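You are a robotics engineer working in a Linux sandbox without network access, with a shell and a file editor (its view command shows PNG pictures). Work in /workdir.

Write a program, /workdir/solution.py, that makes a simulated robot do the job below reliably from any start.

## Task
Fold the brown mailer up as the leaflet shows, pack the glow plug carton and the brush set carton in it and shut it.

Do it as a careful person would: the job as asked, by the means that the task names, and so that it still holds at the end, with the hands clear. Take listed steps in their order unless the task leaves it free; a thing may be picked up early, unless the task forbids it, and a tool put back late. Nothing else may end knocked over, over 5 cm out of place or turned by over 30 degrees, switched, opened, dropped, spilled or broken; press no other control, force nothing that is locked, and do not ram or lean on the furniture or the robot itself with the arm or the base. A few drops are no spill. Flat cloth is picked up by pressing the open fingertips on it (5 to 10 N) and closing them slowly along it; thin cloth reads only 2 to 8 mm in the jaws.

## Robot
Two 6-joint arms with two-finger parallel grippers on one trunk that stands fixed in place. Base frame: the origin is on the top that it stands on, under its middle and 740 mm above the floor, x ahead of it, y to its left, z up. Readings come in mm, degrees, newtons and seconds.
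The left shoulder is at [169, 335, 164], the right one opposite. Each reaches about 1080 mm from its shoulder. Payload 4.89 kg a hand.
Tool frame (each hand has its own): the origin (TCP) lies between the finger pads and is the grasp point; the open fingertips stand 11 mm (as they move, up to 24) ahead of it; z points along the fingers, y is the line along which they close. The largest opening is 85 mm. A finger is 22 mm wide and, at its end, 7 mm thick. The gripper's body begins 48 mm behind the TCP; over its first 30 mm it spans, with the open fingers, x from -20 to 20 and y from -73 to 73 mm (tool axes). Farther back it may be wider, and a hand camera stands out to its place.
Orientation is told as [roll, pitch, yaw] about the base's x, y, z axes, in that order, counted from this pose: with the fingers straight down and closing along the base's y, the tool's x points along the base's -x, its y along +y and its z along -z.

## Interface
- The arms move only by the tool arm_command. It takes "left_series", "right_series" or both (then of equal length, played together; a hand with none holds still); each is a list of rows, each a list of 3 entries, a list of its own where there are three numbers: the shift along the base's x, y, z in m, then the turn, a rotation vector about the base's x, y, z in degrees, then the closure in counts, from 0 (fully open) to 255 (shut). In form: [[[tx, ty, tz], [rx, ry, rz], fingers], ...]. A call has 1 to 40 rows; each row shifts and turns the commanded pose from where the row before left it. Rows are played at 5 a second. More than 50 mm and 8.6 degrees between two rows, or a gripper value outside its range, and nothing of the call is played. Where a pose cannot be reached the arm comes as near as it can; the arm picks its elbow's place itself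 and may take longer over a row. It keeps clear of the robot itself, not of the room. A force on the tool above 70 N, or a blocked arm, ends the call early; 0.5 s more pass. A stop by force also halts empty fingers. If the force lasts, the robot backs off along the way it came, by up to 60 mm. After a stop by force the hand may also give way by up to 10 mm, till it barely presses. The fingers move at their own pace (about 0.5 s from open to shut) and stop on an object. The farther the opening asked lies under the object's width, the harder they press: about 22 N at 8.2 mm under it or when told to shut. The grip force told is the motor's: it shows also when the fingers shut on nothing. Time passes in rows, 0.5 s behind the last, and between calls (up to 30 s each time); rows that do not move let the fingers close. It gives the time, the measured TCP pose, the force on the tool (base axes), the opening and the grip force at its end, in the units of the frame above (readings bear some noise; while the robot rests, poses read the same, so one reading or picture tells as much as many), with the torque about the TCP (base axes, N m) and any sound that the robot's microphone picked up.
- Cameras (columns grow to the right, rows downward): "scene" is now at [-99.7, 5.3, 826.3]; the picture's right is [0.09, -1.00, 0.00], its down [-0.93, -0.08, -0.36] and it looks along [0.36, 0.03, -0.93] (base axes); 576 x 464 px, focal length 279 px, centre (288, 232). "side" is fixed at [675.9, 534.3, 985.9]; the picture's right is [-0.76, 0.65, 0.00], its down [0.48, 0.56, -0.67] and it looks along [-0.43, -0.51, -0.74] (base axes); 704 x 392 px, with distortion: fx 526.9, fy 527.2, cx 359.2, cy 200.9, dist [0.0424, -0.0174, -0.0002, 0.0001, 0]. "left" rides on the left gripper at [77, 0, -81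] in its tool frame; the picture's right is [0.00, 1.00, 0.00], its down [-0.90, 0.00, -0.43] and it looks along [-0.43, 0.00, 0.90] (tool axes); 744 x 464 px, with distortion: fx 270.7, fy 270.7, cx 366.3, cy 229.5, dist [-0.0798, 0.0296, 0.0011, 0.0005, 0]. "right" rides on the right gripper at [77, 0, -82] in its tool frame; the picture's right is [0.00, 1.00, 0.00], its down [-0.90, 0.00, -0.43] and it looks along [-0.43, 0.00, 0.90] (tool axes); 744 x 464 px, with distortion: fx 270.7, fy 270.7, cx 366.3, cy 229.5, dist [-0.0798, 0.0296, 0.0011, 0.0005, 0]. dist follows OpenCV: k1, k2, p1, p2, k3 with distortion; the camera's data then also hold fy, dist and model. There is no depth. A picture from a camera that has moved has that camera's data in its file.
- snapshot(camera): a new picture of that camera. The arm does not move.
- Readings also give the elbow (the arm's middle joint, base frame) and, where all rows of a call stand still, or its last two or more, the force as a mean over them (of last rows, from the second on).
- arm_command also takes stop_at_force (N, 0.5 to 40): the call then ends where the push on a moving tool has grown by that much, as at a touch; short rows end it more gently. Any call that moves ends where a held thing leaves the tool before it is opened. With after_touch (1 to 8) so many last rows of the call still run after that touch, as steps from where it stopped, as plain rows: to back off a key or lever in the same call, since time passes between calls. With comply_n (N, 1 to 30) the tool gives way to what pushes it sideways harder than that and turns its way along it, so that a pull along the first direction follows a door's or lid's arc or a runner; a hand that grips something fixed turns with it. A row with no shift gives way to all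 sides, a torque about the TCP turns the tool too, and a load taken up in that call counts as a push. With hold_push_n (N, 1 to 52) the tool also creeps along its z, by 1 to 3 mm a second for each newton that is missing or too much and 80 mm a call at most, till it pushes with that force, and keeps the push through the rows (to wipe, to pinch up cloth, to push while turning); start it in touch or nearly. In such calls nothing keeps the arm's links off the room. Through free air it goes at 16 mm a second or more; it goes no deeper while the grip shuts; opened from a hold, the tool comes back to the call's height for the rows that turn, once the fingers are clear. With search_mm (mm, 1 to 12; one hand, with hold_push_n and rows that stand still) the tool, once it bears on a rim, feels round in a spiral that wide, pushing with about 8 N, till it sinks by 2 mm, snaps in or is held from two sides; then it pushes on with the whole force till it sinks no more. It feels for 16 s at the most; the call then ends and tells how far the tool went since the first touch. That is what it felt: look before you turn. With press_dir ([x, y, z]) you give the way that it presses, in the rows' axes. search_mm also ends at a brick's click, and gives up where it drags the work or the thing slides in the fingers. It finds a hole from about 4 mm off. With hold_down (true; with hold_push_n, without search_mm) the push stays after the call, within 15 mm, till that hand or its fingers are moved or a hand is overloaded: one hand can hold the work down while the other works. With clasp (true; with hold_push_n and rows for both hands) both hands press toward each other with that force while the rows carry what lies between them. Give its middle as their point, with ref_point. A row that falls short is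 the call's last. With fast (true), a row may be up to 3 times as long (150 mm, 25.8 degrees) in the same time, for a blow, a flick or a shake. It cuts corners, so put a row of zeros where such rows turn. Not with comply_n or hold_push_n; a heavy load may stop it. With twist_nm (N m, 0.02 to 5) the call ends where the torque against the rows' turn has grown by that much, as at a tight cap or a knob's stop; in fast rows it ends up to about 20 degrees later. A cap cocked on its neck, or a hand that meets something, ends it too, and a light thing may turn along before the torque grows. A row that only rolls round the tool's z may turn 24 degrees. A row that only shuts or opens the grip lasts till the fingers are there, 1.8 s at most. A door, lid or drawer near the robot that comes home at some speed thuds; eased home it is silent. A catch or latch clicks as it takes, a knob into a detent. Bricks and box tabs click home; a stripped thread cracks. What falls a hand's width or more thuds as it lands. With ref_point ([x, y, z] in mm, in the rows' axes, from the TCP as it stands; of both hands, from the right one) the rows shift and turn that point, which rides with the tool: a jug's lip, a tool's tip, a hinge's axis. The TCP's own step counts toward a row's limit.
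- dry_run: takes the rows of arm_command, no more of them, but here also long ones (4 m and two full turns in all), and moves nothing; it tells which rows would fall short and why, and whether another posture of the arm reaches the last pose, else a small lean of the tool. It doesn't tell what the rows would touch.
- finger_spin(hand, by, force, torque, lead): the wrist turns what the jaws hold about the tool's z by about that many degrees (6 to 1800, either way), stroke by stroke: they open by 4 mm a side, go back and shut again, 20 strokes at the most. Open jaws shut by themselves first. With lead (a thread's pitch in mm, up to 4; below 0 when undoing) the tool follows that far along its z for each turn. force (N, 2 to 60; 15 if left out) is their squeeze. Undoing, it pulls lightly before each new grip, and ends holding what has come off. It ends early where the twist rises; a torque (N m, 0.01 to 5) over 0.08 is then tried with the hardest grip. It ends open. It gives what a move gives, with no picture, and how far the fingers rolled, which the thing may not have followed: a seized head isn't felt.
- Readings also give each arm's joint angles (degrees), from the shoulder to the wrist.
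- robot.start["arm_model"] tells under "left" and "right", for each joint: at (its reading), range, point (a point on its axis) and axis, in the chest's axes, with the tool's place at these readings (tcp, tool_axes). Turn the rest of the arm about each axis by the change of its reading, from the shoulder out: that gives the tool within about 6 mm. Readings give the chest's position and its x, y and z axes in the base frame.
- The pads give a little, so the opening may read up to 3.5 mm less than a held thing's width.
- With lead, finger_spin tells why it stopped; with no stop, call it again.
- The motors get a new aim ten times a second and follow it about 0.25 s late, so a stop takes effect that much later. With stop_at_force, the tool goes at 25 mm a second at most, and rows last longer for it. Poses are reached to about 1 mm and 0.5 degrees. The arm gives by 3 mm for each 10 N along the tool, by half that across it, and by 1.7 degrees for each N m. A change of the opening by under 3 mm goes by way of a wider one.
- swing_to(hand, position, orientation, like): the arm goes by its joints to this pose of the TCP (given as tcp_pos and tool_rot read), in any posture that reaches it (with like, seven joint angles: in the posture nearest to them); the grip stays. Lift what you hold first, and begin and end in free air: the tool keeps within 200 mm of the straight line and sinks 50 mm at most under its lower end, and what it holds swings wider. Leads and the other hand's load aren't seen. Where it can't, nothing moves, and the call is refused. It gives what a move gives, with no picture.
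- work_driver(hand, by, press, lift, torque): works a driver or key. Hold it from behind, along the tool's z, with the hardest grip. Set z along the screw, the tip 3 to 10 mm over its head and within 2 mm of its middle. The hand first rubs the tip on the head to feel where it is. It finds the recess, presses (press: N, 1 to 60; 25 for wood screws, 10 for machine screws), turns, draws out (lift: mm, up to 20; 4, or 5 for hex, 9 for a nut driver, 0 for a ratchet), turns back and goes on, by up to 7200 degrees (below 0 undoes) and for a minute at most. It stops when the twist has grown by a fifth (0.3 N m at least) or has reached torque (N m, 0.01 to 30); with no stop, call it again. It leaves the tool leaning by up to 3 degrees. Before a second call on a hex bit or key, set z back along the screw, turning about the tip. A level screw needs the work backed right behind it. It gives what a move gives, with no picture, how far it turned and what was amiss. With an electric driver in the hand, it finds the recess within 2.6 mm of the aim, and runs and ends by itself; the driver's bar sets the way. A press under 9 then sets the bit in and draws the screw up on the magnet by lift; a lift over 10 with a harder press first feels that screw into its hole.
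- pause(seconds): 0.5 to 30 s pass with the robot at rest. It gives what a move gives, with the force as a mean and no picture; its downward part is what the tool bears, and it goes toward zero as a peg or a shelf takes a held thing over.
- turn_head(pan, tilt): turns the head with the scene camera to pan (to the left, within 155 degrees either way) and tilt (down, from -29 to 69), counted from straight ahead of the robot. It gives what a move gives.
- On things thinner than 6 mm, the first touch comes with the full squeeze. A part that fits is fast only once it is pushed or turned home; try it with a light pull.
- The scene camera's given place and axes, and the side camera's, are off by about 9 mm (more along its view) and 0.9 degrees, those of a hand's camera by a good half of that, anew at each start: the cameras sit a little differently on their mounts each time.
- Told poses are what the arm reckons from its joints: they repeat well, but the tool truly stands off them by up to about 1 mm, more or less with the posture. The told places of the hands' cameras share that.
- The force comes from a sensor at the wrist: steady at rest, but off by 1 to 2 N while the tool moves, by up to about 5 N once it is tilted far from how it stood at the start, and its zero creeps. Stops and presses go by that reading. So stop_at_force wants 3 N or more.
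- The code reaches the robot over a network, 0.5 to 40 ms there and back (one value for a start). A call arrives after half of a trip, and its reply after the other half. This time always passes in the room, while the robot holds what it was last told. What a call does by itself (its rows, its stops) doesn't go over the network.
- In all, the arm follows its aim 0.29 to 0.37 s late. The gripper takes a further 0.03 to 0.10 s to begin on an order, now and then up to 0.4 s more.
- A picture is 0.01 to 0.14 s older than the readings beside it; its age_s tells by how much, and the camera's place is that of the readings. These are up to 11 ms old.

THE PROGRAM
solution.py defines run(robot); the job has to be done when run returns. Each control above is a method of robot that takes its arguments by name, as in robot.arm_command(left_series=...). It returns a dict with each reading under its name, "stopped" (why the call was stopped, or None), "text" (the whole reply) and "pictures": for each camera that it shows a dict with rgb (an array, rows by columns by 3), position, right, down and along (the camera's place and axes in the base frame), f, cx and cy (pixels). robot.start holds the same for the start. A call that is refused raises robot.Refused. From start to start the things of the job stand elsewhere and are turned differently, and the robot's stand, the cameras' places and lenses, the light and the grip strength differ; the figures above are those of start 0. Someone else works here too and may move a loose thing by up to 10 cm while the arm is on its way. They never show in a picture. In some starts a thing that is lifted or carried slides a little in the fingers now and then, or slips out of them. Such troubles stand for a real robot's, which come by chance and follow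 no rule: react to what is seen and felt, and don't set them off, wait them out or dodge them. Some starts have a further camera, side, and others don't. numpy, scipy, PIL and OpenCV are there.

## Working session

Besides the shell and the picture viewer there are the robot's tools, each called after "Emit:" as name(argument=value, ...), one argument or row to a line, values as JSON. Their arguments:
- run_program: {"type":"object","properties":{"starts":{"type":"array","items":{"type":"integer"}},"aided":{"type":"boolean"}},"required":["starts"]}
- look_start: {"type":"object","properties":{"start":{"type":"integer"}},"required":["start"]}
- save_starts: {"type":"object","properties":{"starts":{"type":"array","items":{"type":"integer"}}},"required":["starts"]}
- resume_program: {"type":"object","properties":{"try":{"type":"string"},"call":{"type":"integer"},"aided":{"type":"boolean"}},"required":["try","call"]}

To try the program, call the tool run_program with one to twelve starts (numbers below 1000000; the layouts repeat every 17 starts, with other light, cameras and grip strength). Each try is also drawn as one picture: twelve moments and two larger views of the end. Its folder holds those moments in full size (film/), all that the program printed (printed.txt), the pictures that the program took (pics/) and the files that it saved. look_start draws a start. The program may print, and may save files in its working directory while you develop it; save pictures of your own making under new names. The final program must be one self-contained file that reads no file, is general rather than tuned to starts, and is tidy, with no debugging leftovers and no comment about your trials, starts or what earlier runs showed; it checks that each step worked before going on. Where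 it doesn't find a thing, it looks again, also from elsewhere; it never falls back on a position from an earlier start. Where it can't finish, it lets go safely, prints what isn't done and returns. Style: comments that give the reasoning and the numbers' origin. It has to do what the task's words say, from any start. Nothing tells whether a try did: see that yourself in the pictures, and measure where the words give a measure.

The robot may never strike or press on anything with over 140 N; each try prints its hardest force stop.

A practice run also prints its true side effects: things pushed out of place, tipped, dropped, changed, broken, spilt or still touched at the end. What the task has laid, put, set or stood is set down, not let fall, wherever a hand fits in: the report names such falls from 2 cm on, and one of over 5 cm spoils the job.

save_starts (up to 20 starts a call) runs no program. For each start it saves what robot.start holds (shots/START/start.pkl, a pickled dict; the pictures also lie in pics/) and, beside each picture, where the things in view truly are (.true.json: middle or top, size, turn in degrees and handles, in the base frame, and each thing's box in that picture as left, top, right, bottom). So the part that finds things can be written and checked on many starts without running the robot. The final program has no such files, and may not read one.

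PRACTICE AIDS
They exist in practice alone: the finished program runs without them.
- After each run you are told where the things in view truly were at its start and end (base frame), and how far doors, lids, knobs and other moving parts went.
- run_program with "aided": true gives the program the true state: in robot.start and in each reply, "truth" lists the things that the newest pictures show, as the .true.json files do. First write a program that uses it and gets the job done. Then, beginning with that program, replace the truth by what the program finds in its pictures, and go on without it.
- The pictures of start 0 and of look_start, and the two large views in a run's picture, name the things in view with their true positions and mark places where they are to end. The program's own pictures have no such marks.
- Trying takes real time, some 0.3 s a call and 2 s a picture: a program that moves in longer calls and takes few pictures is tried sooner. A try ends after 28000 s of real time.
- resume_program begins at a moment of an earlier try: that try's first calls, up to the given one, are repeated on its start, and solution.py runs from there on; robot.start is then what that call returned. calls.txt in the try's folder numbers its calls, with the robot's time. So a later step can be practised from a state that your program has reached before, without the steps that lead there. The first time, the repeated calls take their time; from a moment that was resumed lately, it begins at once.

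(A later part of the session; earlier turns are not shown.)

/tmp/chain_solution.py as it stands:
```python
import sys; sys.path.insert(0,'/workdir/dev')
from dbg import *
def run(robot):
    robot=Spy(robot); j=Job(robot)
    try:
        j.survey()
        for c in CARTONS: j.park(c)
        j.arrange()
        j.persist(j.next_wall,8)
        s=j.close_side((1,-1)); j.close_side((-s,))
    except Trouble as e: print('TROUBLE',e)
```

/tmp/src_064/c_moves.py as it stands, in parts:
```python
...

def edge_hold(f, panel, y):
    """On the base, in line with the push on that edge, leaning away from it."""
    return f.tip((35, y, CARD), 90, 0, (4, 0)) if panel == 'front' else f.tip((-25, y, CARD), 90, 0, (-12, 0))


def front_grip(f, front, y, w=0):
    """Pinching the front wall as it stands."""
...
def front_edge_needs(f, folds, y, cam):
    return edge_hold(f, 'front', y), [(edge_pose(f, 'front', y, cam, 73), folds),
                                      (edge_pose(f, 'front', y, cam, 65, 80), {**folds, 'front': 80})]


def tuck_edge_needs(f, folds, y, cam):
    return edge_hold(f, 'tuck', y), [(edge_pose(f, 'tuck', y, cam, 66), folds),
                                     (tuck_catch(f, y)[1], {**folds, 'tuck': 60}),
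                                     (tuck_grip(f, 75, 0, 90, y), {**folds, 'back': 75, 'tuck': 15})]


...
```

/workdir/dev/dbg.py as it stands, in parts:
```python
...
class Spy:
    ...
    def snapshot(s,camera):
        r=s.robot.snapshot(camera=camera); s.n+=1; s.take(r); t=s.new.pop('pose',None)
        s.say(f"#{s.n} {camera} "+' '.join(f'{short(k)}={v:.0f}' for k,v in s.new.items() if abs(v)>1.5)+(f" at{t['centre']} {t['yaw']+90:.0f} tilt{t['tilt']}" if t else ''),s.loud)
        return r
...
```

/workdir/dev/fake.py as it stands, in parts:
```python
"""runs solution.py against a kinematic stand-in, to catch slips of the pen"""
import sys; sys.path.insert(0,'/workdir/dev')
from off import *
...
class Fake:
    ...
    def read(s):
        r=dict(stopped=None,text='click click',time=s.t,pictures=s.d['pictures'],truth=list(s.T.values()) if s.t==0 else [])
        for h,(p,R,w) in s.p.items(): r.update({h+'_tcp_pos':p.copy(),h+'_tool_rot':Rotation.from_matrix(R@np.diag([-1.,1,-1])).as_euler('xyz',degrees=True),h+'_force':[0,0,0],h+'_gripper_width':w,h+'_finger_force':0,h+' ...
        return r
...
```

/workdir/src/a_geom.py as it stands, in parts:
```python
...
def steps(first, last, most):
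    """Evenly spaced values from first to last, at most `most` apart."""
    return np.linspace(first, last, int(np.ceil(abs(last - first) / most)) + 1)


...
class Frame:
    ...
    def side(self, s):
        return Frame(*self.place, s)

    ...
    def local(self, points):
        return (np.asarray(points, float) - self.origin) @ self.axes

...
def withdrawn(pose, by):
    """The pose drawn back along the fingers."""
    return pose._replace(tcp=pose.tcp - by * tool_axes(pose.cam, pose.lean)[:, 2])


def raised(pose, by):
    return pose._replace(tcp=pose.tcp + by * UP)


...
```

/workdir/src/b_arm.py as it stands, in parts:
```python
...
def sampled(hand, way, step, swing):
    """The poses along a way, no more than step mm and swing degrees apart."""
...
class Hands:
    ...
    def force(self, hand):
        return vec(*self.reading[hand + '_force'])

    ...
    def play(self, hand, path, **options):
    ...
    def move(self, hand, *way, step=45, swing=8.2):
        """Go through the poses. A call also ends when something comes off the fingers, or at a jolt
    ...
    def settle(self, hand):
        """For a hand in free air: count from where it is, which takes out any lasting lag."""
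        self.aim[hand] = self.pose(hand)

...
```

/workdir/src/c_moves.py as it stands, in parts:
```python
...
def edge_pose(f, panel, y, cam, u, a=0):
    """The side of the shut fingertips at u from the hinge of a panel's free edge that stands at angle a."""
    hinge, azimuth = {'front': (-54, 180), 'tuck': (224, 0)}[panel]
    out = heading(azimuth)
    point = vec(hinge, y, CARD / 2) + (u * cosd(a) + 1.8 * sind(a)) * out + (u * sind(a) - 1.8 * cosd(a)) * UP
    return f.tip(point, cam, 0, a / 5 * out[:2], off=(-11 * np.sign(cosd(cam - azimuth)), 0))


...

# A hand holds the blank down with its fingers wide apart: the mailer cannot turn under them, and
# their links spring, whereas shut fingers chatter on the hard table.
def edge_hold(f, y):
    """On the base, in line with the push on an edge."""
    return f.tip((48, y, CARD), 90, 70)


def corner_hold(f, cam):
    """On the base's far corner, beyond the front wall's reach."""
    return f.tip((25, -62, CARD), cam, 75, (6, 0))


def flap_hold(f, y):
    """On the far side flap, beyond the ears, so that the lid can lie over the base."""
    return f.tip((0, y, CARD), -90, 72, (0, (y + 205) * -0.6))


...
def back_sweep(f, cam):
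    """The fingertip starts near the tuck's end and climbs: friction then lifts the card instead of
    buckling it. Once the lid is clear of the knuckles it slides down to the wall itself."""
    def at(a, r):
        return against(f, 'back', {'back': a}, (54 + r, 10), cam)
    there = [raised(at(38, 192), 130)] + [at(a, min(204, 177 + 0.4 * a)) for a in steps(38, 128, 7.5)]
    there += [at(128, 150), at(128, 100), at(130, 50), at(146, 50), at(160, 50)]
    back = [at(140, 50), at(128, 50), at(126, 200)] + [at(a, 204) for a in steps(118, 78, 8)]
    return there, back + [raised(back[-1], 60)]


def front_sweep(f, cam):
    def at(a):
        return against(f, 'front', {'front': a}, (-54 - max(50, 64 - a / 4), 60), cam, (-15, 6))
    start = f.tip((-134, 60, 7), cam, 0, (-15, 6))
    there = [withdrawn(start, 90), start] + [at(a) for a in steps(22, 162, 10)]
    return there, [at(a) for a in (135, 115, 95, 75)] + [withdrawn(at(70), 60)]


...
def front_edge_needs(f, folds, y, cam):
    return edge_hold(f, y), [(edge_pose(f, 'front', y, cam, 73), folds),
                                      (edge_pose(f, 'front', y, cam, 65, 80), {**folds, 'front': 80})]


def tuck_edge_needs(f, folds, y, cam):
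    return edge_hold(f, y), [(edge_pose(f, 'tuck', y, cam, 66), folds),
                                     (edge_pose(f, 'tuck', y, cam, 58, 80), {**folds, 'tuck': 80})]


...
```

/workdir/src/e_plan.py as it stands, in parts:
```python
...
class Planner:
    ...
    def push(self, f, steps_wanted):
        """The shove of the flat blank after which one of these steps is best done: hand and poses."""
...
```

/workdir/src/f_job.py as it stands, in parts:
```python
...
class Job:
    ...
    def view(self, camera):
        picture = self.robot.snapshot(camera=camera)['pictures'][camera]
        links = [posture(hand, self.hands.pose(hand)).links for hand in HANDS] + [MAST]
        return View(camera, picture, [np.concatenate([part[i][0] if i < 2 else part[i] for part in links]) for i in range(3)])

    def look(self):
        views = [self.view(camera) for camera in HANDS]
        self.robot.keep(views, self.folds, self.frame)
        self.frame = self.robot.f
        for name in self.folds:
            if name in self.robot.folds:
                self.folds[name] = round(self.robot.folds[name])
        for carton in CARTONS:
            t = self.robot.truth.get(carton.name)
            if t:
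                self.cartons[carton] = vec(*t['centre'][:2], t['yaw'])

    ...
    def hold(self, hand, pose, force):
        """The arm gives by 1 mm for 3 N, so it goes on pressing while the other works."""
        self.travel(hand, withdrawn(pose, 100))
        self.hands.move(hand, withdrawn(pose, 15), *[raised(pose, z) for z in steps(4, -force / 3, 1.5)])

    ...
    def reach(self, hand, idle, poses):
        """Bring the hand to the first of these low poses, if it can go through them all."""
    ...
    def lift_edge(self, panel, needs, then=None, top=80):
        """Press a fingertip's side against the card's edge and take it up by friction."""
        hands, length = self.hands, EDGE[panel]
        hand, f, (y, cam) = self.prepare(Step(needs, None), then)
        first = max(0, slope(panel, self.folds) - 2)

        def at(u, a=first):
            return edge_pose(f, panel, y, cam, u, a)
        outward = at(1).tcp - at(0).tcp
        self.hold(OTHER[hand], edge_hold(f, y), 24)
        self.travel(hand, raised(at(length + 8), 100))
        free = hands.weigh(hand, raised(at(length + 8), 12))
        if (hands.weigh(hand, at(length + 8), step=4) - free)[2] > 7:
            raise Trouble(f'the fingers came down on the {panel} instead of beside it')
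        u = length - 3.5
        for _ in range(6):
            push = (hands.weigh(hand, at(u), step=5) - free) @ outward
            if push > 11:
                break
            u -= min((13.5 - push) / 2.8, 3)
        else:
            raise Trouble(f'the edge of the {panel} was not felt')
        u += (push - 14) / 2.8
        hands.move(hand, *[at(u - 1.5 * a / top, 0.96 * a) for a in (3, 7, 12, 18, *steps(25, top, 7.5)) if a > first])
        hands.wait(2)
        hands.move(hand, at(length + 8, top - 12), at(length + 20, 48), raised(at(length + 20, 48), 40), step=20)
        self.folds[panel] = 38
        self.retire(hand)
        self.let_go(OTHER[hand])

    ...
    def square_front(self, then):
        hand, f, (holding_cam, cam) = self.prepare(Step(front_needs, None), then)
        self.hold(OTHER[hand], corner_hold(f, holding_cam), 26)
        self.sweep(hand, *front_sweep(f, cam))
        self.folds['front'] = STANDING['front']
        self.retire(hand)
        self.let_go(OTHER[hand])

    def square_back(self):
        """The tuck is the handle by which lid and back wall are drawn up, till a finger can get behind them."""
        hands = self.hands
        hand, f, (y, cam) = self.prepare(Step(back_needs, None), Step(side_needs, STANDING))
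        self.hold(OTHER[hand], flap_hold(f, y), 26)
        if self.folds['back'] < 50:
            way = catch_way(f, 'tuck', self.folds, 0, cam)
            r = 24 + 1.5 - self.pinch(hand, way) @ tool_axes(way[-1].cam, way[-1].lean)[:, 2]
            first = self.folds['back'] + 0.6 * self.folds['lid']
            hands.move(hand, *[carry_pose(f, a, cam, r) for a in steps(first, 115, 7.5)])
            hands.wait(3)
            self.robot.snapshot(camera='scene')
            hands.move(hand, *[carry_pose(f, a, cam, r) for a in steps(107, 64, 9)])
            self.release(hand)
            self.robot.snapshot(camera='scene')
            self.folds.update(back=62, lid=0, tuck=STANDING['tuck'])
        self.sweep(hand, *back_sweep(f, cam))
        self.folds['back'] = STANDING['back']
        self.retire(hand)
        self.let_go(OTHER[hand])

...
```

```bash
cd /workdir; grep -v dry_run runs/068_start12/log.txt | cut -c1-140 | sed -n '/^#5[6-9] /,/^#122/p'; grep -v dry_run runs/068_start0/log.txt | cut -c1-140 | sed -n '/^#160 /,/^#185/p;/^#161 /,/^#185/p' | uniq
```

```text
#56 right  at[168.0, 50.0, 2.0] -11 tilt0
#56 look  at[168.  50. -11.]
#58 106s r26 tip[ 47.4 -42.5 102.6] F[-0.1  0.2  0.7] w70.0 oF[0.6 0.2 0.8] el125 j7 -26 
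#59 109s r11 tip[ 48.5 -42.4   3.1] F[-0.7 -6.5 22.2] w73.6 oF[ 0.5 -0.1  0.7] el131 j7 -26 
#61 118s l40 tip[299.5 -41.4  99.9] F[-0.6  0.3  0.5] w0.0 oF[-1.3 -5.8 21.9] el98 j7 -154 
#62 120s l5 tip[299.7 -41.3  11.8] F[-0.5  0.2  1. ] w0.0 oF[-1.  -5.6 22.3] el103 j7 -154 
#63 122s l6 tip[299.7 -41.5   0.6] F[0.1 0.2 1.3] w0.0 oF[-1.  -5.6 22.1] el103 j7 -154 
#64 123s l6 tip[292.2 -41.    0.8] F[11.3  0.3  1.3] w0.0 oF[-2.7 -3.7 21.1] el105 j7 -153 
#65 125s l13 tip[287.3 -40.6  19.5] F[-0.1  0.4  0.5] w0.0 oF[ 0.4 -0.2  5.3] el101 j7 -154 stopped in row 7 (right hand): the force on the 
#66 126s r1 tip[ 47.4 -41.5   3. ] F[-2.7 -2.9 22.6] w74.8 oF[-1.   0.5  0.5] el131 j7 -26 
#67 129s l9 tip[248.4 -42.5  49.5] F[ 0.3  0.5 -0.4] w0.0 oF[-2.8 -3.4 22.8] el98 j7 -155 
#68 pause {'seconds': 2}
#69 133s l5 tip[288.5 -42.2  96.8] F[-0.4  0.4 -0.5] w0.0 oF[-2.5 -3.  22.6] el93 j7 -155 
#71 142s l40 tip[ 78.8 287.2 280. ] F[ 0.6 -1.4  1.3] w0.0 oF[-2.6 -2.5 22.4] el122 j7 40 
#72 143s r3 tip[ 47.5 -42.   30.8] F[-0.3  0.   0.2] w73.2 oF[ 0.6 -0.5  1.5] el130 j7 -26 stopped in row 3 (right hand): the held thing lef
#73 144s r3 tip[ 48.4 -42.5  99.9] F[-0.2 -0.  -0.7] w70.4 oF[ 0.7 -0.9  1.1] el125 j7 -26 
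#75 150s r27 tip[ 200.1 -334.5  279.4] F[-0.8  1.7 -0.3] w0.0 oF[ 0.1 -0.5  1. ] el122 j7 40 
#76 left  at[161.0, 53.0, 2.0] -11 tilt0
#77 right  at[161.0, 53.0, 2.0] -11 tilt0
#77 look  at[161.  53. -11.]
#79 154s r14 tip[ 47.3  -0.6 103.9] F[ 0.1 -0.1  1. ] w70.0 oF[ 0.6 -0.3  1.1] el119 j7 158 
#80 158s r11 tip[48.1 -1.   3.4] F[-0.7 -5.4 21.1] w73.2 oF[ 0.  -0.1  1.3] el125 j7 157 
#82 162s l19 tip[301.2   0.5 100.4] F[0.2 0.1 0.2] w0.0 oF[-1.2 -5.4 21.1] el103 j7 23 
#83 164s l5 tip[301.3   0.3  12.1] F[-0.7  0.2  0.1] w0.0 oF[-0.9 -5.4 20.6] el108 j7 23 
#84 166s l6 tip[301.7   0.1   0.6] F[-0.8 -0.3  0.7] w0.0 oF[-1.3 -5.  20.8] el109 j7 23 
#85 168s l6 tip[293.3   0.5   1.4] F[9.3 0.6 0.3] w0.0 oF[-1.8 -4.1 20.4] el110 j7 23 
#86 170s l4 tip[291.9   0.5   1.4] F[9.3 1.8 1. ] w0.0 oF[-2.4 -2.4 19.8] el110 j7 23 
#87 171s l4 tip[291.3   0.8   1.3] F[10.8  0.5  1. ] w0.0 oF[-2.7 -2.2 19.4] el111 j7 23 
#88 173s l13 tip[285.9   0.7  20.3] F[-1.2  0.3  0.2] w0.0 oF[-0.2 -0.7  4.2] el107 j7 23 stopped in row 7 (right hand): the force on the to
#89 174s r1 tip[47.3 -0.2  2.9] F[-3.1 -5.7 21.5] w74.8 oF[-1.1  0.1  0.3] el125 j7 157 
#90 177s l9 tip[249.2  -0.3  46.4] F[ 0.3 -0.   0. ] w0.0 oF[-3.2 -5.4 21.6] el103 j7 22 
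#91 pause {'seconds': 2}
#92 181s l5 tip[289.8   0.7  96.5] F[-0.5  0.6 -0.3] w0.0 oF[-3.6 -5.1 21.5] el98 j7 21 
#94 186s l19 tip[ 85.3 283.7 280.9] F[ 0.7 -1.1  0.7] w0.0 oF[-3.5 -5.  21.3] el122 j7 39 
#95 187s r3 tip[48.3  0.6 22.5] F[-0.2  0.4  0.9] w71.2 oF[ 0.6 -0.9  0.9] el124 j7 157 stopped in row 3 (right hand): the held thing left t
#96 188s r3 tip[48.5 -0.7 99.7] F[-0.   0.1 -0.3] w70.0 oF[ 0.4 -1.1  1. ] el119 j7 157 
#98 192s r14 tip[ 206.8 -335.4  280.9] F[-0.5  1.2 -0.3] w0.0 oF[ 0.3 -0.3  1.3] el122 j7 40 
#99 left  at[153.0, 56.0, 2.0] -11 tilt0
#100 right  at[153.0, 56.0, 2.0] -11 tilt0
#100 look  at[153.  56. -11.]
#102 196s r14 tip[ 47.6  -0.2 103. ] F[ 0.4 -0.   0.8] w70.4 oF[0.9 0.2 0.8] el118 j7 158 
#103 199s r11 tip[48.2  0.1  3.6] F[ 0.  -4.4 19.7] w73.6 oF[0.7 0.1 0.5] el125 j7 158 
#105 204s l19 tip[301.3  -0.4 100.4] F[ 0.1 -0.3  0.9] w0.0 oF[-0.2 -4.2 19.7] el104 j7 23 
#106 206s l5 tip[301.7  -0.1  11.7] F[-0.8 -0.3  0.5] w0.0 oF[-0.  -4.2 19.6] el110 j7 23 
#107 208s l6 tip[301.8  -0.1   0.5] F[-0.   0.1  1.9] w0.0 oF[ 0.2 -4.3 19.5] el110 j7 23 
#108 210s l6 tip[292.3   0.4   0.7] F[10.   0.4  1.2] w0.0 oF[-1.1 -2.  19.5] el112 j7 23 
#109 211s l4 tip[291.5   0.4   0.7] F[9.2 1.5 0.9] w0.0 oF[-1.1 -2.7 20.5] el112 j7 23 
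#110 213s l4 tip[290.7  -0.2   0.6] F[10.4  0.8  0.3] w0.0 oF[-2.1 -2.2 20.5] el112 j7 24 
#111 216s l13 tip[251.5  -0.4  48.2] F[10.5  1.1  2.1] w0.0 oF[-4.1 -1.1 16. ] el104 j7 21 
#112 pause {'seconds': 2}
#113 220s l5 tip[288.2  -0.1  96.9] F[-0.2  0.6  0.3] w0.0 oF[-3.8 -1.4 15.7] el100 j7 21 
#115 225s l19 tip[ 94.8 283.9 280.6] F[ 1.  -0.8  0.8] w0.0 oF[-4.1 -1.5 16.1] el122 j7 39 
#116 226s r3 tip[48.   0.1 24.4] F[-0.   0.1 -0.1] w70.8 oF[ 0.5 -1.   1. ] el124 j7 158 stopped in row 3 (right hand): the held thing left 
#117 227s r3 tip[48.6  1.  97.6] F[ 0.2 -0.1  0.6] w70.4 oF[ 0.2 -1.1  0.6] el119 j7 158 
#119 231s r14 tip[ 215.1 -337.9  281.4] F[-0.5  1.8 -0.1] w0.0 oF[ 0.7 -0.4  0.8] el122 j7 40 
#120 left  at[123.0, 63.0, 2.0] -12 tilt0
#121 right  at[123.0, 63.0, 2.0] -12 tilt0
#121 look  at[123.  63. -12.]
#123 238s l29 tip[ 48.3  -0.7 104. ] F[-0.6  0.2  0.5] w70.8 oF[-0.4  0.9  0.4] el133 j7 -49 
#124 241s l11 tip[49.7 -0.9  3.2] F[-2.7  4.2 19.8] w73.6 oF[-0.5  1.1 -0.1] el140 j7 -49 
#126 249s r37 tip[302.2  -1.1 100. ] F[ 0.5 -0.4  0.9] w0.0 oF[-2.9  3.9 19.1] el108 j7 -133 
#127 250s r5 tip[301.8  -1.1  12.3] F[0.3 0.3 1.1] w0.0 oF[-2.7  3.3 19.1] el114 j7 -133 
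#128 252s r6 tip[301.8  -1.3   0.9] F[-0.1 -0.3  2.3] w0.0 oF[-2.8  3.2 19.1] el114 j7 -133 
#129 254s r6 tip[293.1  -0.8   1. ] F[8.5 0.2 1.8] w0.0 oF[-2.9  3.2 19.1] el115 j7 -132 
#130 256s r4 tip[292.2  -0.7   0.9] F[11.2 -0.8  1.3] w0.0 oF[-3.4  1.9 18.9] el115 j7 -132 
#131 257s r4 tip[291.3  -0.3   1.1] F[11.4 -0.4  0.8] w0.0 oF[-3.8  1.6 19. ] el115 j7 -132 
#132 260s r13 tip[277.3  -0.8  32.1] F[-0.1  0.2  0.7] w0.0 oF[-1.7 -0.7  3.5] el111 j7 -134 stopped in row 10 (left hand): the force on the
#133 261s l1 tip[50.4 -1.9  3.3] F[ 2.4 -2.2 23. ] w73.6 oF[0.2 0.2 0. ] el141 j7 -49 
#134 264s r7 tip[248.9  -0.   46.2] F[0.9 0.1 0.1] w0.0 oF[ 2.2 -2.  22.8] el110 j7 -135 
#135 pause {'seconds': 2}
#136 268s r5 tip[289.6  -0.4  96.8] F[ 0.7  0.1 -0.1] w0.0 oF[ 2.3 -2.  22.7] el105 j7 -135 
#138 276s r37 tip[ 253.5 -334.7  280.6] F[-0.6  1.3  0.2] w0.0 oF[ 2.3 -2.2 22.8] el122 j7 40 
#139 277s l3 tip[48.3 -0.5 24.6] F[ 0.2 -1.5 -0.1] w71.6 oF[-0.8  1.   0.1] el140 j7 -49 stopped in row 3 (left hand): the held thing left t
#140 278s l3 tip[49.1 -0.1 98.2] F[-0.6 -0.6  0.1] w70.0 oF[-0.1  1.   0.6] el134 j7 -49 
#142 285s l29 tip[121.9 283.9 280. ] F[ 0.8 -1.   1.6] w0.0 oF[-0.2  1.2  0.3] el122 j7 40 
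#143 left  at[109.0, 66.0, 2.0] -12 tilt0
#144 right  at[109.0, 66.0, 2.0] -12 tilt0
#144 look  at[109.  66. -12.]
#146 292s l29 tip[ 49.2  -0.9 103.6] F[-0.1 -0.3  0.9] w70.0 oF[-0.6  0.8  0. ] el134 j7 -48 
#147 295s l11 tip[49.8 -0.8  3. ] F[-2.3  4.9 21.8] w73.2 oF[-0.5  1.   0.3] el142 j7 -48 
#149 304s r37 tip[301.1  -1.7  99.2] F[0.4 0.5 0.9] w0.0 oF[-1.8  4.5 21.9] el109 j7 -132 
#150 305s r5 tip[301.4  -1.2  11.2] F[-0.   0.1  0.8] w0.0 oF[-2.   4.1 21.6] el114 j7 -132 
#151 307s r6 tip[301.5  -1.    0.8] F[-0.5 -0.5  2.9] w0.0 oF[-1.9  4.3 21.6] el115 j7 -131 
#152 309s r6 tip[293.8  -1.    0.8] F[9.3 0.5 4.2] w0.0 oF[-1.9  3.7 21.5] el116 j7 -131 
#153 311s r4 tip[292.9  -0.9   1. ] F[12.6 -0.2  4. ] w0.0 oF[-1.9  2.3 21.8] el116 j7 -130 
#154 314s r13 tip[269.7  -0.6  41.6] F[ 0.1 -0.1  0.2] w0.0 oF[-0.8 -0.9  4.2] el111 j7 -133 stopped in row 12 (left hand): the force on the
#155 315s l1 tip[47.7 -1.3  2.8] F[-2.8 -1.9 21.5] w74.8 oF[-0.2 -0.1  0.1] el142 j7 -48 
#156 317s r5 tip[249.6   0.2  48.1] F[ 0.3 -0.  -0.3] w0.0 oF[-2.7 -1.9 21.5] el111 j7 -134 
#157 pause {'seconds': 2}
#158 321s r5 tip[289.9  -0.1  97.5] F[ 0.2 -0.2 -0.1] w0.0 oF[-2.3 -1.6 21.7] el107 j7 -134 
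#160 329s r37 tip[ 266.9 -335.2  280.5] F[-0.5  1.3  0. ] w0.0 oF[-2.8 -1.6 21.1] el122 j7 40 
#161 330s l3 tip[48.   0.2 22.9] F[ 0.2 -0.4  1.3] w69.2 oF[-0.7  1.2  0.2] el140 j7 -48 stopped in row 3 (left hand): the held thing left t
#162 332s l3 tip[47.4 -1.  98.4] F[-0.6 -0.   0.4] w70.4 oF[-0.5  1.3  0.2] el134 j7 -48 
#164 338s l29 tip[134.2 284.  280.2] F[ 0.3 -0.8  1.1] w0.0 oF[-0.3  1.1  0.1] el122 j7 40 
#165 left  at[90.0, 71.0, 2.0] -12 tilt0
#166 right  at[90.0, 71.0, 2.0] -12 tilt0
#166 look  at[ 90.  71. -12.]
#168 345s l29 tip[ 47.5  -0.3 103.6] F[-0.5 -0.1  0.6] w70.4 oF[-0.6  0.9  0.1] el135 j7 -45 
#169 349s l11 tip[48.2 -0.5  3. ] F[-1.5  5.1 22.1] w73.6 oF[-0.4  1.   0.1] el143 j7 -46 
#171 357s r37 tip[300.1   0.2  99.2] F[0.3 0.1 0.6] w0.0 oF[-1.8  3.9 22.3] el111 j7 -129 
#172 359s r5 tip[299.9  -0.6  10.8] F[-0.1 -0.1  0.9] w0.0 oF[-1.9  3.9 22.6] el116 j7 -129 
#173 361s r6 tip[300.   -0.5   0.8] F[-1.4 -1.2  6.3] w0.0 oF[-1.9  4.2 22.5] el116 j7 -129 
#174 363s r6 tip[293.7   0.1   1. ] F[11.9 -0.2  3.6] w0.0 oF[-2.2  4.3 22.5] el117 j7 -128 
#175 366s r13 tip[253.8   0.6  51.1] F[14.7 -0.3  3.6] w0.0 oF[-5.7  0.7 17.6] el112 j7 -132 
#176 pause {'seconds': 2}
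#177 370s r5 tip[287.7  -0.4  95.8] F[ 0.3 -0.   0. ] w0.0 oF[-5.3  1.1 17.4] el108 j7 -132 
#179 378s r37 tip[ 287.6 -334.5  281.6] F[-0.7  1.5 -0.3] w0.0 oF[-5.3  0.9 17.5] el122 j7 40 
#180 379s l3 tip[47.  -0.8 23.4] F[0.3 0.3 0.6] w70.4 oF[-0.6  1.5 -0.1] el142 j7 -45 stopped in row 3 (left hand): the held thing left the 
#181 381s l3 tip[47.8 -0.6 99.6] F[ 0.1 -0.2 -0.2] w70.8 oF[-0.7  1.3 -0.3] el136 j7 -46 
#183 387s l29 tip[154.9 282.9 279.1] F[ 0.7 -1.2  1.6] w0.0 oF[-0.5  1.6 -0.2] el122 j7 40 
#184 left  at[62.0, 77.0, 2.0] -11 tilt0
#185 right  at[62.0, 77.0, 2.0] -11 tilt0
#185 look  at[ 62.  77. -11.]
#187 394s l29 tip[ 47.2  -1.  103.4] F[-0.  -0.4  0.7] w70.4 oF[-1.1  1.1  0. ] el137 j7 -41 
#188 397s l11 tip[47.7 -1.   2.9] F[-2.   4.2 21.7] w74.0 oF[-1.1  1.2 -0.1] el145 j7 -41 
#190 405s r37 tip[299.8  -0.3 100.6] F[0.1 0.5 0.5] w0.0 oF[-1.8  1.8 22.1] el112 j7 -128 
#191 407s r5 tip[299.7  -0.4  12.5] F[0.2 0.1 1.1] w0.0 oF[-2.1  1.3 22.1] el117 j7 -128 
#192 409s r6 tip[300.   -0.1   0.8] F[-0.5 -0.6  3.9] w0.0 oF[-2.1  1.6 22.2] el117 j7 -128 
#193 411s r6 tip[292.5  -0.7   1.1] F[11.5 -0.4  1.8] w0.0 oF[-2.8  1.3 21.8] el118 j7 -126 
#194 413s r13 tip[288.7  -1.   14.7] F[0.4 0.5 0.4] w0.0 oF[0.4 1.7 5.9] el117 j7 -128 stopped in row 6 (left hand): the force on the tool p
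#195 414s l1 tip[47.  -1.1  2.7] F[-2.7  2.4 22.8] w74.4 oF[-0.6  0.2  0.6] el145 j7 -42 
#196 417s r10 tip[249.3   0.1  48.9] F[0.2 0.2 0.2] w0.0 oF[-3.   2.3 23.2] el113 j7 -130 
#197 pause {'seconds': 2}
#198 421s r5 tip[289.   -0.4  95.7] F[-0.2  0.4 -0.3] w0.0 oF[-3.   1.8 23.1] el110 j7 -130 
#200 429s r37 tip[ 310.3 -341.1  282. ] F[-0.7  1.2 -0.5] w0.0 oF[-3.1  1.4 23.5] el122 j7 40 
#201 430s l3 tip[46.9 -0.2 22.2] F[ 0.1 -0.2  0.1] w68.8 oF[-0.5  1.2 -0.2] el143 j7 -41 stopped in row 3 (left hand): the held thing left t
#202 432s l3 tip[48.1 -0.2 99.5] F[-0.5 -0.4 -0.4] w70.0 oF[-0.8  1.1  0. ] el137 j7 -42 
#204 438s l29 tip[187.1 279.2 278.9] F[ 0.4 -1.   1.5] w0.0 oF[-0.9  1.3 -0.1] el123 j7 40 
#205 left lid=3 at[56.0, 78.0, 2.0] -12 tilt0
#206 right lid=3 at[56.0, 78.0, 2.0] -12 tilt0
#206 look lid=3 at[ 56.  78. -12.]
#208 445s l29 tip[ 47.5  -1.2 102.4] F[ 0.1 -0.3  0.7] w70.0 oF[-0.8  0.9  0. ] el137 j7 -41 
#209 449s l11 tip[47.6 -1.4  3.2] F[-1.1  6.  22.6] w74.0 oF[-0.9  0.9  0.1] el145 j7 -41 
#211 457s r37 tip[300.1  -0.8 102.2] F[-0.1  0.1  0.5] w0.0 oF[-0.9  5.5 22.7] el112 j7 -127 
#212 459s r5 tip[299.6  -1.   14.4] F[0.1 0.1 0.6] w0.0 oF[-0.7  5.3 22.4] el118 j7 -127 
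#213 461s r6 tip[299.8  -0.8   2.4] F[ 0.2 -0.2  0.4] w0.0 oF[-0.9  5.2 22.4] el118 j7 -127 
#214 463s r6 tip[292.4  -0.6   3.1] F[ 9.5 -0.6  0.4] w0.0 oF[-1.2  4.6 22.2] el119 j7 -126 
#215 464s r4 tip[291.4  -0.5   3.1] F[11.  -0.2  0.1] w0.0 oF[-2.6  1.4 21.6] el119 j7 -126 
#216 466s r4 tip[290.9  -0.6   3.3] F[12.3 -0.3  0.3] w0.0 oF[-3.6  0.9 21.6] el119 j7 -125 
#217 469s r13 tip[248.9  -0.4  48.3] F[6.1 1.2 0.9] w0.0 oF[-5.4  1.2 22.4] el115 j7 -129 
#218 pause {'seconds': 2}
#219 473s r5 tip[287.1  -0.3  97.4] F[ 0.2 -0.3 -0.1] w0.0 oF[-4.8  1.4 22.3] el110 j7 -130 
#221 482s r37 tip[ 319.5 -334.4  281.4] F[-0.6  1.  -0.1] w0.0 oF[-4.7  1.3 21.8] el122 j7 40 
#222 483s l3 tip[47.3 -1.5 21.7] F[-0.6 -0.4 -0.3] w69.2 oF[-0.5  1.2  0. ] el144 j7 -41 stopped in row 3 (left hand): the held thing left t
#223 484s l3 tip[ 48.   -1.7 100.7] F[-0.4 -0.3 -0.1] w70.0 oF[-0.6  1.2 -0.1] el137 j7 -41 
#225 490s l29 tip[188.5 284.  279.6] F[-0.1 -0.6  1. ] w0.0 oF[-0.5  0.8  0. ] el122 j7 40 
#226 left tuck=14 at[41.0, 80.0, 2.0] -11 tilt0
#227 right tuck=14 at[41.0, 80.0, 2.0] -11 tilt0
#227 look tuck=14 at[ 41.  80. -11.]
#161 316s l27 tip[ 48.3 -41.4 103.3] F[0.2 0.5 1.9] w70.4 oF[-0.1  0.7 -1. ] el113 j7 -19 
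#162 320s l11 tip[ 48.1 -40.9   3. ] F[ 0.5 -4.4 17.6] w73.6 oF[ 0.2  1.4 -0.9] el118 j7 -19 
#167 326s r26 tip[300.9 -41.  100.1] F[ 0.1  0.4 -0.4] w0.0 oF[ 0.3 -3.3 17.2] el141 j7 80 
#168 327s r5 tip[300.9 -41.4  11.6] F[0.2 0.8 0.5] w0.0 oF[ 0.3 -3.  17.3] el149 j7 80 
#169 329s r6 tip[300.6 -41.4  -0. ] F[0.6 0.7 1.3] w0.0 oF[ 0.5 -3.4 16.9] el150 j7 80 
#170 331s r6 tip[291.8 -40.8   0.2] F[8.3 1.7 3.9] w0.0 oF[-1.1 -1.3 16. ] el151 j7 78 
#171 332s r4 tip[290.3 -40.9  -0. ] F[10.1  0.7  4.2] w0.0 oF[-2.3 -1.5 16.2] el151 j7 78 
#172 334s r4 tip[288.8 -40.8   0.1] F[11.   0.7  4. ] w0.0 oF[-3. -1. 16.] el151 j7 77 
#173 335s r4 tip[287.3 -41.2   0.2] F[10.   1.7  3.9] w0.0 oF[-3.2 -0.8 15.8] el151 j7 77 
#174 336s r4 tip[287.  -41.3   0.2] F[12.4  2.7  4.2] w0.0 oF[-3.1 -0.8 15.8] el151 j7 77 
#175 340s r13 tip[248.7 -41.1  44. ] F[ 7.6 -1.1  1.2] w0.0 oF[-3.4 -0.9 15.3] el147 j7 83 
#176 pause {'seconds': 2}
#177 344s r6 tip[288.2 -41.3  96.3] F[ 0.9  0.3 -0.6] w0.0 oF[-3.  -0.7 15.6] el141 j7 86 
#179 350s r26 tip[-35.3 197.6 280.4] F[ 0.6  0.5 -0.8] w0.0 oF[-2.7 -0.3 16. ] el122 j7 40 
#180 351s l3 tip[ 47.7 -40.1  22.5] F[-0.8  0.4  1. ] w70.0 oF[ 0.6  1.2 -0.6] el117 j7 -19 stopped in row 3 (left hand): the held thing lef
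#181 352s l3 tip[ 47.9 -41.2 101. ] F[-0.7  0.   0.2] w70.0 oF[ 0.6  1.  -0.8] el113 j7 -19 
#183 358s l27 tip[-135.  -425.8  279.8] F[-0.5  0.1 -1.2] w0.0 oF[ 0.1  1.3 -1.6] el122 j7 40 
#184 left fe+=-36 front=91 fe-=-36 at[270.0, -124.0, 2.0] 189 tilt0
#185 right fe+=-36 front=91 fe-=-36 at[270.0, -124.0, 2.0] 189 tilt0
```

```bash
cd /workdir; cat > solution.py <<'E'
import sys; sys.path.insert(0,'/workdir/dev')
from dbg import *
def run(robot):
    robot=Spy(robot); robot.say=lambda l,s=False: print(l,file=robot.log,flush=True); H=Hands(robot); h='right'; k='left'
    robot.snapshot(camera='left'); f=robot.f.side(-1)
    H.move(h,withdrawn(f.tip((20,42,CARD),90,0),200),withdrawn(f.tip((20,42,CARD),90,0),30))
    H.move(k,raised(edge_pose(f,'tuck',42,0,70),250),raised(edge_pose(f,'tuck',42,0,70),30))
    for w,lean,cam,F in ((0,(-12,0),90,24),(0,(-4,0),90,24),(0,(10,0),90,24),(0,(0,-10),90,24),(70,(0,-10),90,24),(70,(-10,0),150,24),(0,(-12,0),150,24),(0,(-12,0),90,36),(0,(-20,0),90,24)):
        robot.snapshot(camera='left'); f=robot.f.side(-1)
        p=f.tip((20,42,CARD),cam,w,lean); out=[]
        H.settle(h); H.move(h,withdrawn(p,15),*[raised(p,z) for z in steps(4,-F/3,1.5)])
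        H.settle(k); H.move(k,raised(edge_pose(f,'tuck',42,0,66),12),raised(edge_pose(f,'tuck',42,0,66),0.8),step=6)
        for u in (54,51,48,45,42):
            e=raised(edge_pose(f,'tuck',42,0,u),0.8)
            st=H.play(k,sampled(k,[H.aim[k],e],2,8)+[e]*3)
            out.append('X' if st else f"{(H.force(k)@f.axes)[0]:.0f}/{(H.force(h)@f.axes)[0]:.0f}/{H.force(h)[2]:.0f}")
        H.move(k,raised(edge_pose(f,'tuck',42,0,66),1),raised(edge_pose(f,'tuck',42,0,66),30))
        H.settle(h); H.move(h,withdrawn(p,25))
        robot.snapshot(camera='left')
        print(w,lean,cam,F,out,f.local(robot.f.origin))
E
```

```text
(no output)
```

Emit:
resume_program(
  try="068_start12",
  call=56,
  aided=true,
)

```text
start 12: the program crashed; ended at 202 s after 64 calls; force stops 4, the hardest at 70 N; side effects: none; picture: runs/069_start12/film.png
truly, at the start (base frame, mm): brown mailer middle [168.0, 50.0, 2.0], turned -101.0 degrees; glow plug carton middle [295.0, 311.0, 9.0], turned -126.0 degrees; brown mailer inside top [172.0, 50.0, 3.0], turned -101.0 degrees; brush set carton middle [22.0, -226.0, 10.0], turned -38.0 degrees; leaflet middle [571.0, 148.0, 133.0], turned -87.0 degrees; pen pot middle [710.0, 500.0, 49.0], turned -90.0 degrees; brown mailer tuck flap middle [416.0, 2.0, 2.0], turned to -0.0 degrees (shut 90.0, open 0.0); brown mailer lid middle [337.0, 18.0, 2.0], turned to -0.0 degrees (shut 90.0, open 0.0); brown mailer right lid wing middle [317.0, -84.0, 2.0], turned to 0.0 degrees (shut 90.0, open 0.0); brown mailer left lid wing middle [356.0, 119.0, 2.0], turned to 0.0 degrees (shut 90.0, open 0.0); brown mailer left inner wall middle [206.0, 241.0, 2.0], turned to 0.0 degrees (shut 90.0, open 0.0); notebook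 middle [660.0, -320.0, 7.0], turned -102.0 degrees
truly, at the end (base frame, mm): brown mailer middle [120.0, 71.0, 2.0], turned -104.0 degrees; glow plug carton middle [360.0, -510.0, 9.0], turned 140.0 degrees; brown mailer inside top [124.0, 70.0, 3.0], turned -104.0 degrees; brush set carton middle [358.0, 510.0, 10.0], turned -140.0 degrees; brown mailer back wall middle [204.0, 50.0, 2.0], turned to 0.0 degrees (shut 90.0, open 0.0); brown mailer right outer wall middle [90.0, -49.0, 2.0], turned to 0.2 degrees (shut 90.0, open 0.0); brown mailer tuck flap middle [365.0, 11.0, 2.0], turned to 0.0 degrees (shut 90.0, open 0.0); brown mailer right back ear middle [176.0, -57.0, 2.0], turned to 1.1 degrees (shut 90.0, open 0.0); brown mailer front wall middle [36.0, 91.0, 2.0], turned to 0.2 degrees (shut 90.0, open 0.0); brown mailer right wall top middle [82.0, -84.0, 2.0], turned to -0.2 degrees (shut 90.0, open 0.0); brown mailer right front ear middle [11.0, -17.0, 2.0], turned to 0.3 degrees (shut 90.0, open 0.0); brown mailer right inner wall middle [73.0, -118.0, 2.0], turned to -0.1 degrees (shut 90.0, open 0.0); brown mailer lid middle [286.0, 30.0, 2.0], turned to -0.0 degrees (shut 90.0, open 0.0); brown mailer right lid wing middle [262.0, -70.0, 2.0], turned to 0.2 degrees (shut 90.0, open 0.0); brown mailer left outer wall middle [149.0, 191.0, 2.0], turned to 0.1 degrees (shut 90.0, open 0.0); brown mailer left back ear middle [229.0, 159.0, 2.0], turned to 0.1 degrees (shut 90.0, open 0.0)
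truly, parts that move: brown mailer tuck flap turns from 90 (shut) to 0 (open) degrees: -0 at the start, -0 to 0.3 on the way, 0 at the end; brown mailer lid turns from 90 (shut) to 0 (open) degrees: -0 at the start, -0 to 0.7 on the way, -0 at the end; brown mailer right lid wing turns from 90 (shut) to 0 (open) degrees: 0 at the start, 0 to 0.2 on the way, 0.2 at the end; brown mailer left lid wing turns from 90 (shut) to 0 (open) degrees: 0 at the start, 0 to 0 on the way, 0 at the end; brown mailer left inner wall turns from 90 (shut) to 0 (open) degrees: 0 at the start, 0 to 0 on the way, 0 at the end; brown mailer left wall top turns from 90 (shut) to 0 (open) degrees: 0 at the start, 0 to 0 on the way, 0 at the end; brown mailer left back ear turns from 90 (shut) to 0 (open) degrees: 0 at the start, 0 to 0.1 on the way, 0.1 at the end; brown mailer left outer wall turns from 90 (shut) to 0 (open) degrees: -0 at the start, -0 to 0.4 on the way, 0.1 at the end
0 (-12, 0) 90 24 ['10/-3/25', '17/-7/25', '20/-11/25', 'X', '16/-9/25'] [-8.4 -1.4  0. ]
0 (-4, 0) 90 24 ['8/-3/23', '13/-5/23', '11/-5/23', '12/-6/22', '17/-9/22'] [-8.6 -2.4  0. ]
0 (10, 0) 90 24 ['11/-3/24', '14/-5/23', '18/-9/23', 'X', '13/-4/24'] [-9.4 -1.1  0. ]
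0 (0, -10) 90 24 ['10/-3/27', '15/-6/26', 'X', '12/-4/28', '17/-7/29'] [-8.4 -1.3  0. ]
70 (0, -10) 90 24 ['10/-1/25', '12/-3/23', 'X', '0/-0/0', '0/0/0'] [-16.4  -4.4   0. ]
Traceback (most recent call last):
  File "solution.py", line 11, in run
    H.settle(h); H.move(h,withdrawn(p,15),*[raised(p,z) for z in steps(4,-F/3,1.5)])
                 ~~~~~~^^^^^^^^^^^^^^^^^^^^^^^^^^^^^^^^^^^^^^^^^^^^^^^^^^^^^^^^^^^^^
  File "/workdir/src/b_arm.py", line 156, in move
    raise Trouble(f'the {hand} arm fell short')
dbg.Trouble: the right arm fell short
```

```bash
cd /workdir; python3 - <<'E'
p='src/c_moves.py'; s=open(p).read()
a=s.index("# A hand holds the blank down"); b=s.index("def corner_hold")
s=s[:a]+'''def edge_hold(f, panel, y):
    """On the base, in line with the push on that edge, leaning away from it."""
    return f.tip((30, y, CARD), 90, 0, (8, 0)) if panel == 'front' else f.tip((20, y, CARD), 90, 0, (-10, 0))


'''+s[b:]
s=s.replace('''    """On the base's far corner, beyond the front wall's reach."""''','''    """On the base's far corner, the fingers wide apart so that the mailer cannot turn under them."""''')
s=s.replace("    return edge_hold(f, y), [(edge_pose(f, 'front'","    return edge_hold(f, 'front', y), [(edge_pose(f, 'front'").replace("    return edge_hold(f, y), [(edge_pose(f, 'tuck'","    return edge_hold(f, 'tuck', y), [(edge_pose(f, 'tuck'")
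s=s.replace("for a in steps(22, 162, 10)]","for a in steps(22, 158, 10)]").replace("at(146, 50), at(160, 50)]","at(145, 50), at(158, 50)]")
open(p,'w').write(s)
p='src/f_job.py'; s=open(p).read()
s=s.replace('''        self.hold(OTHER[hand], edge_hold(f, y), 24)
''','''        # The table's friction (a third of the load) alone would let the blank creep, so the holding
        # hand also draws it towards the push.
        self.hold(OTHER[hand], edge_hold(f, panel, y), 34)
        pressed = hands.aim[OTHER[hand]]
        hands.move(OTHER[hand], pressed._replace(tcp=pressed.tcp + 2.5 * outward * vec(1, 1, 0)), step=1)
''')
s=s.replace("if push > 11:","if push > 10:").replace("u += (push - 14) / 2.8","u += (push - 13) / 2.8").replace("min((13.5 - push) / 2.8, 3)","min((12.5 - push) / 2.8, 3)")
s=s.replace('''        views = [self.view(camera) for camera in HANDS]
''','''        views = [self.view(camera) for camera in ('scene', *HANDS)]
''')
s=s.replace("corner_hold(f, holding_cam), 26)","corner_hold(f, holding_cam), 32)").replace("flap_hold(f, y), 26)","flap_hold(f, y), 32)")
open(p,'w').write(s)
E
cp /tmp/chain_solution.py solution.py
```

```text
(no output)
```

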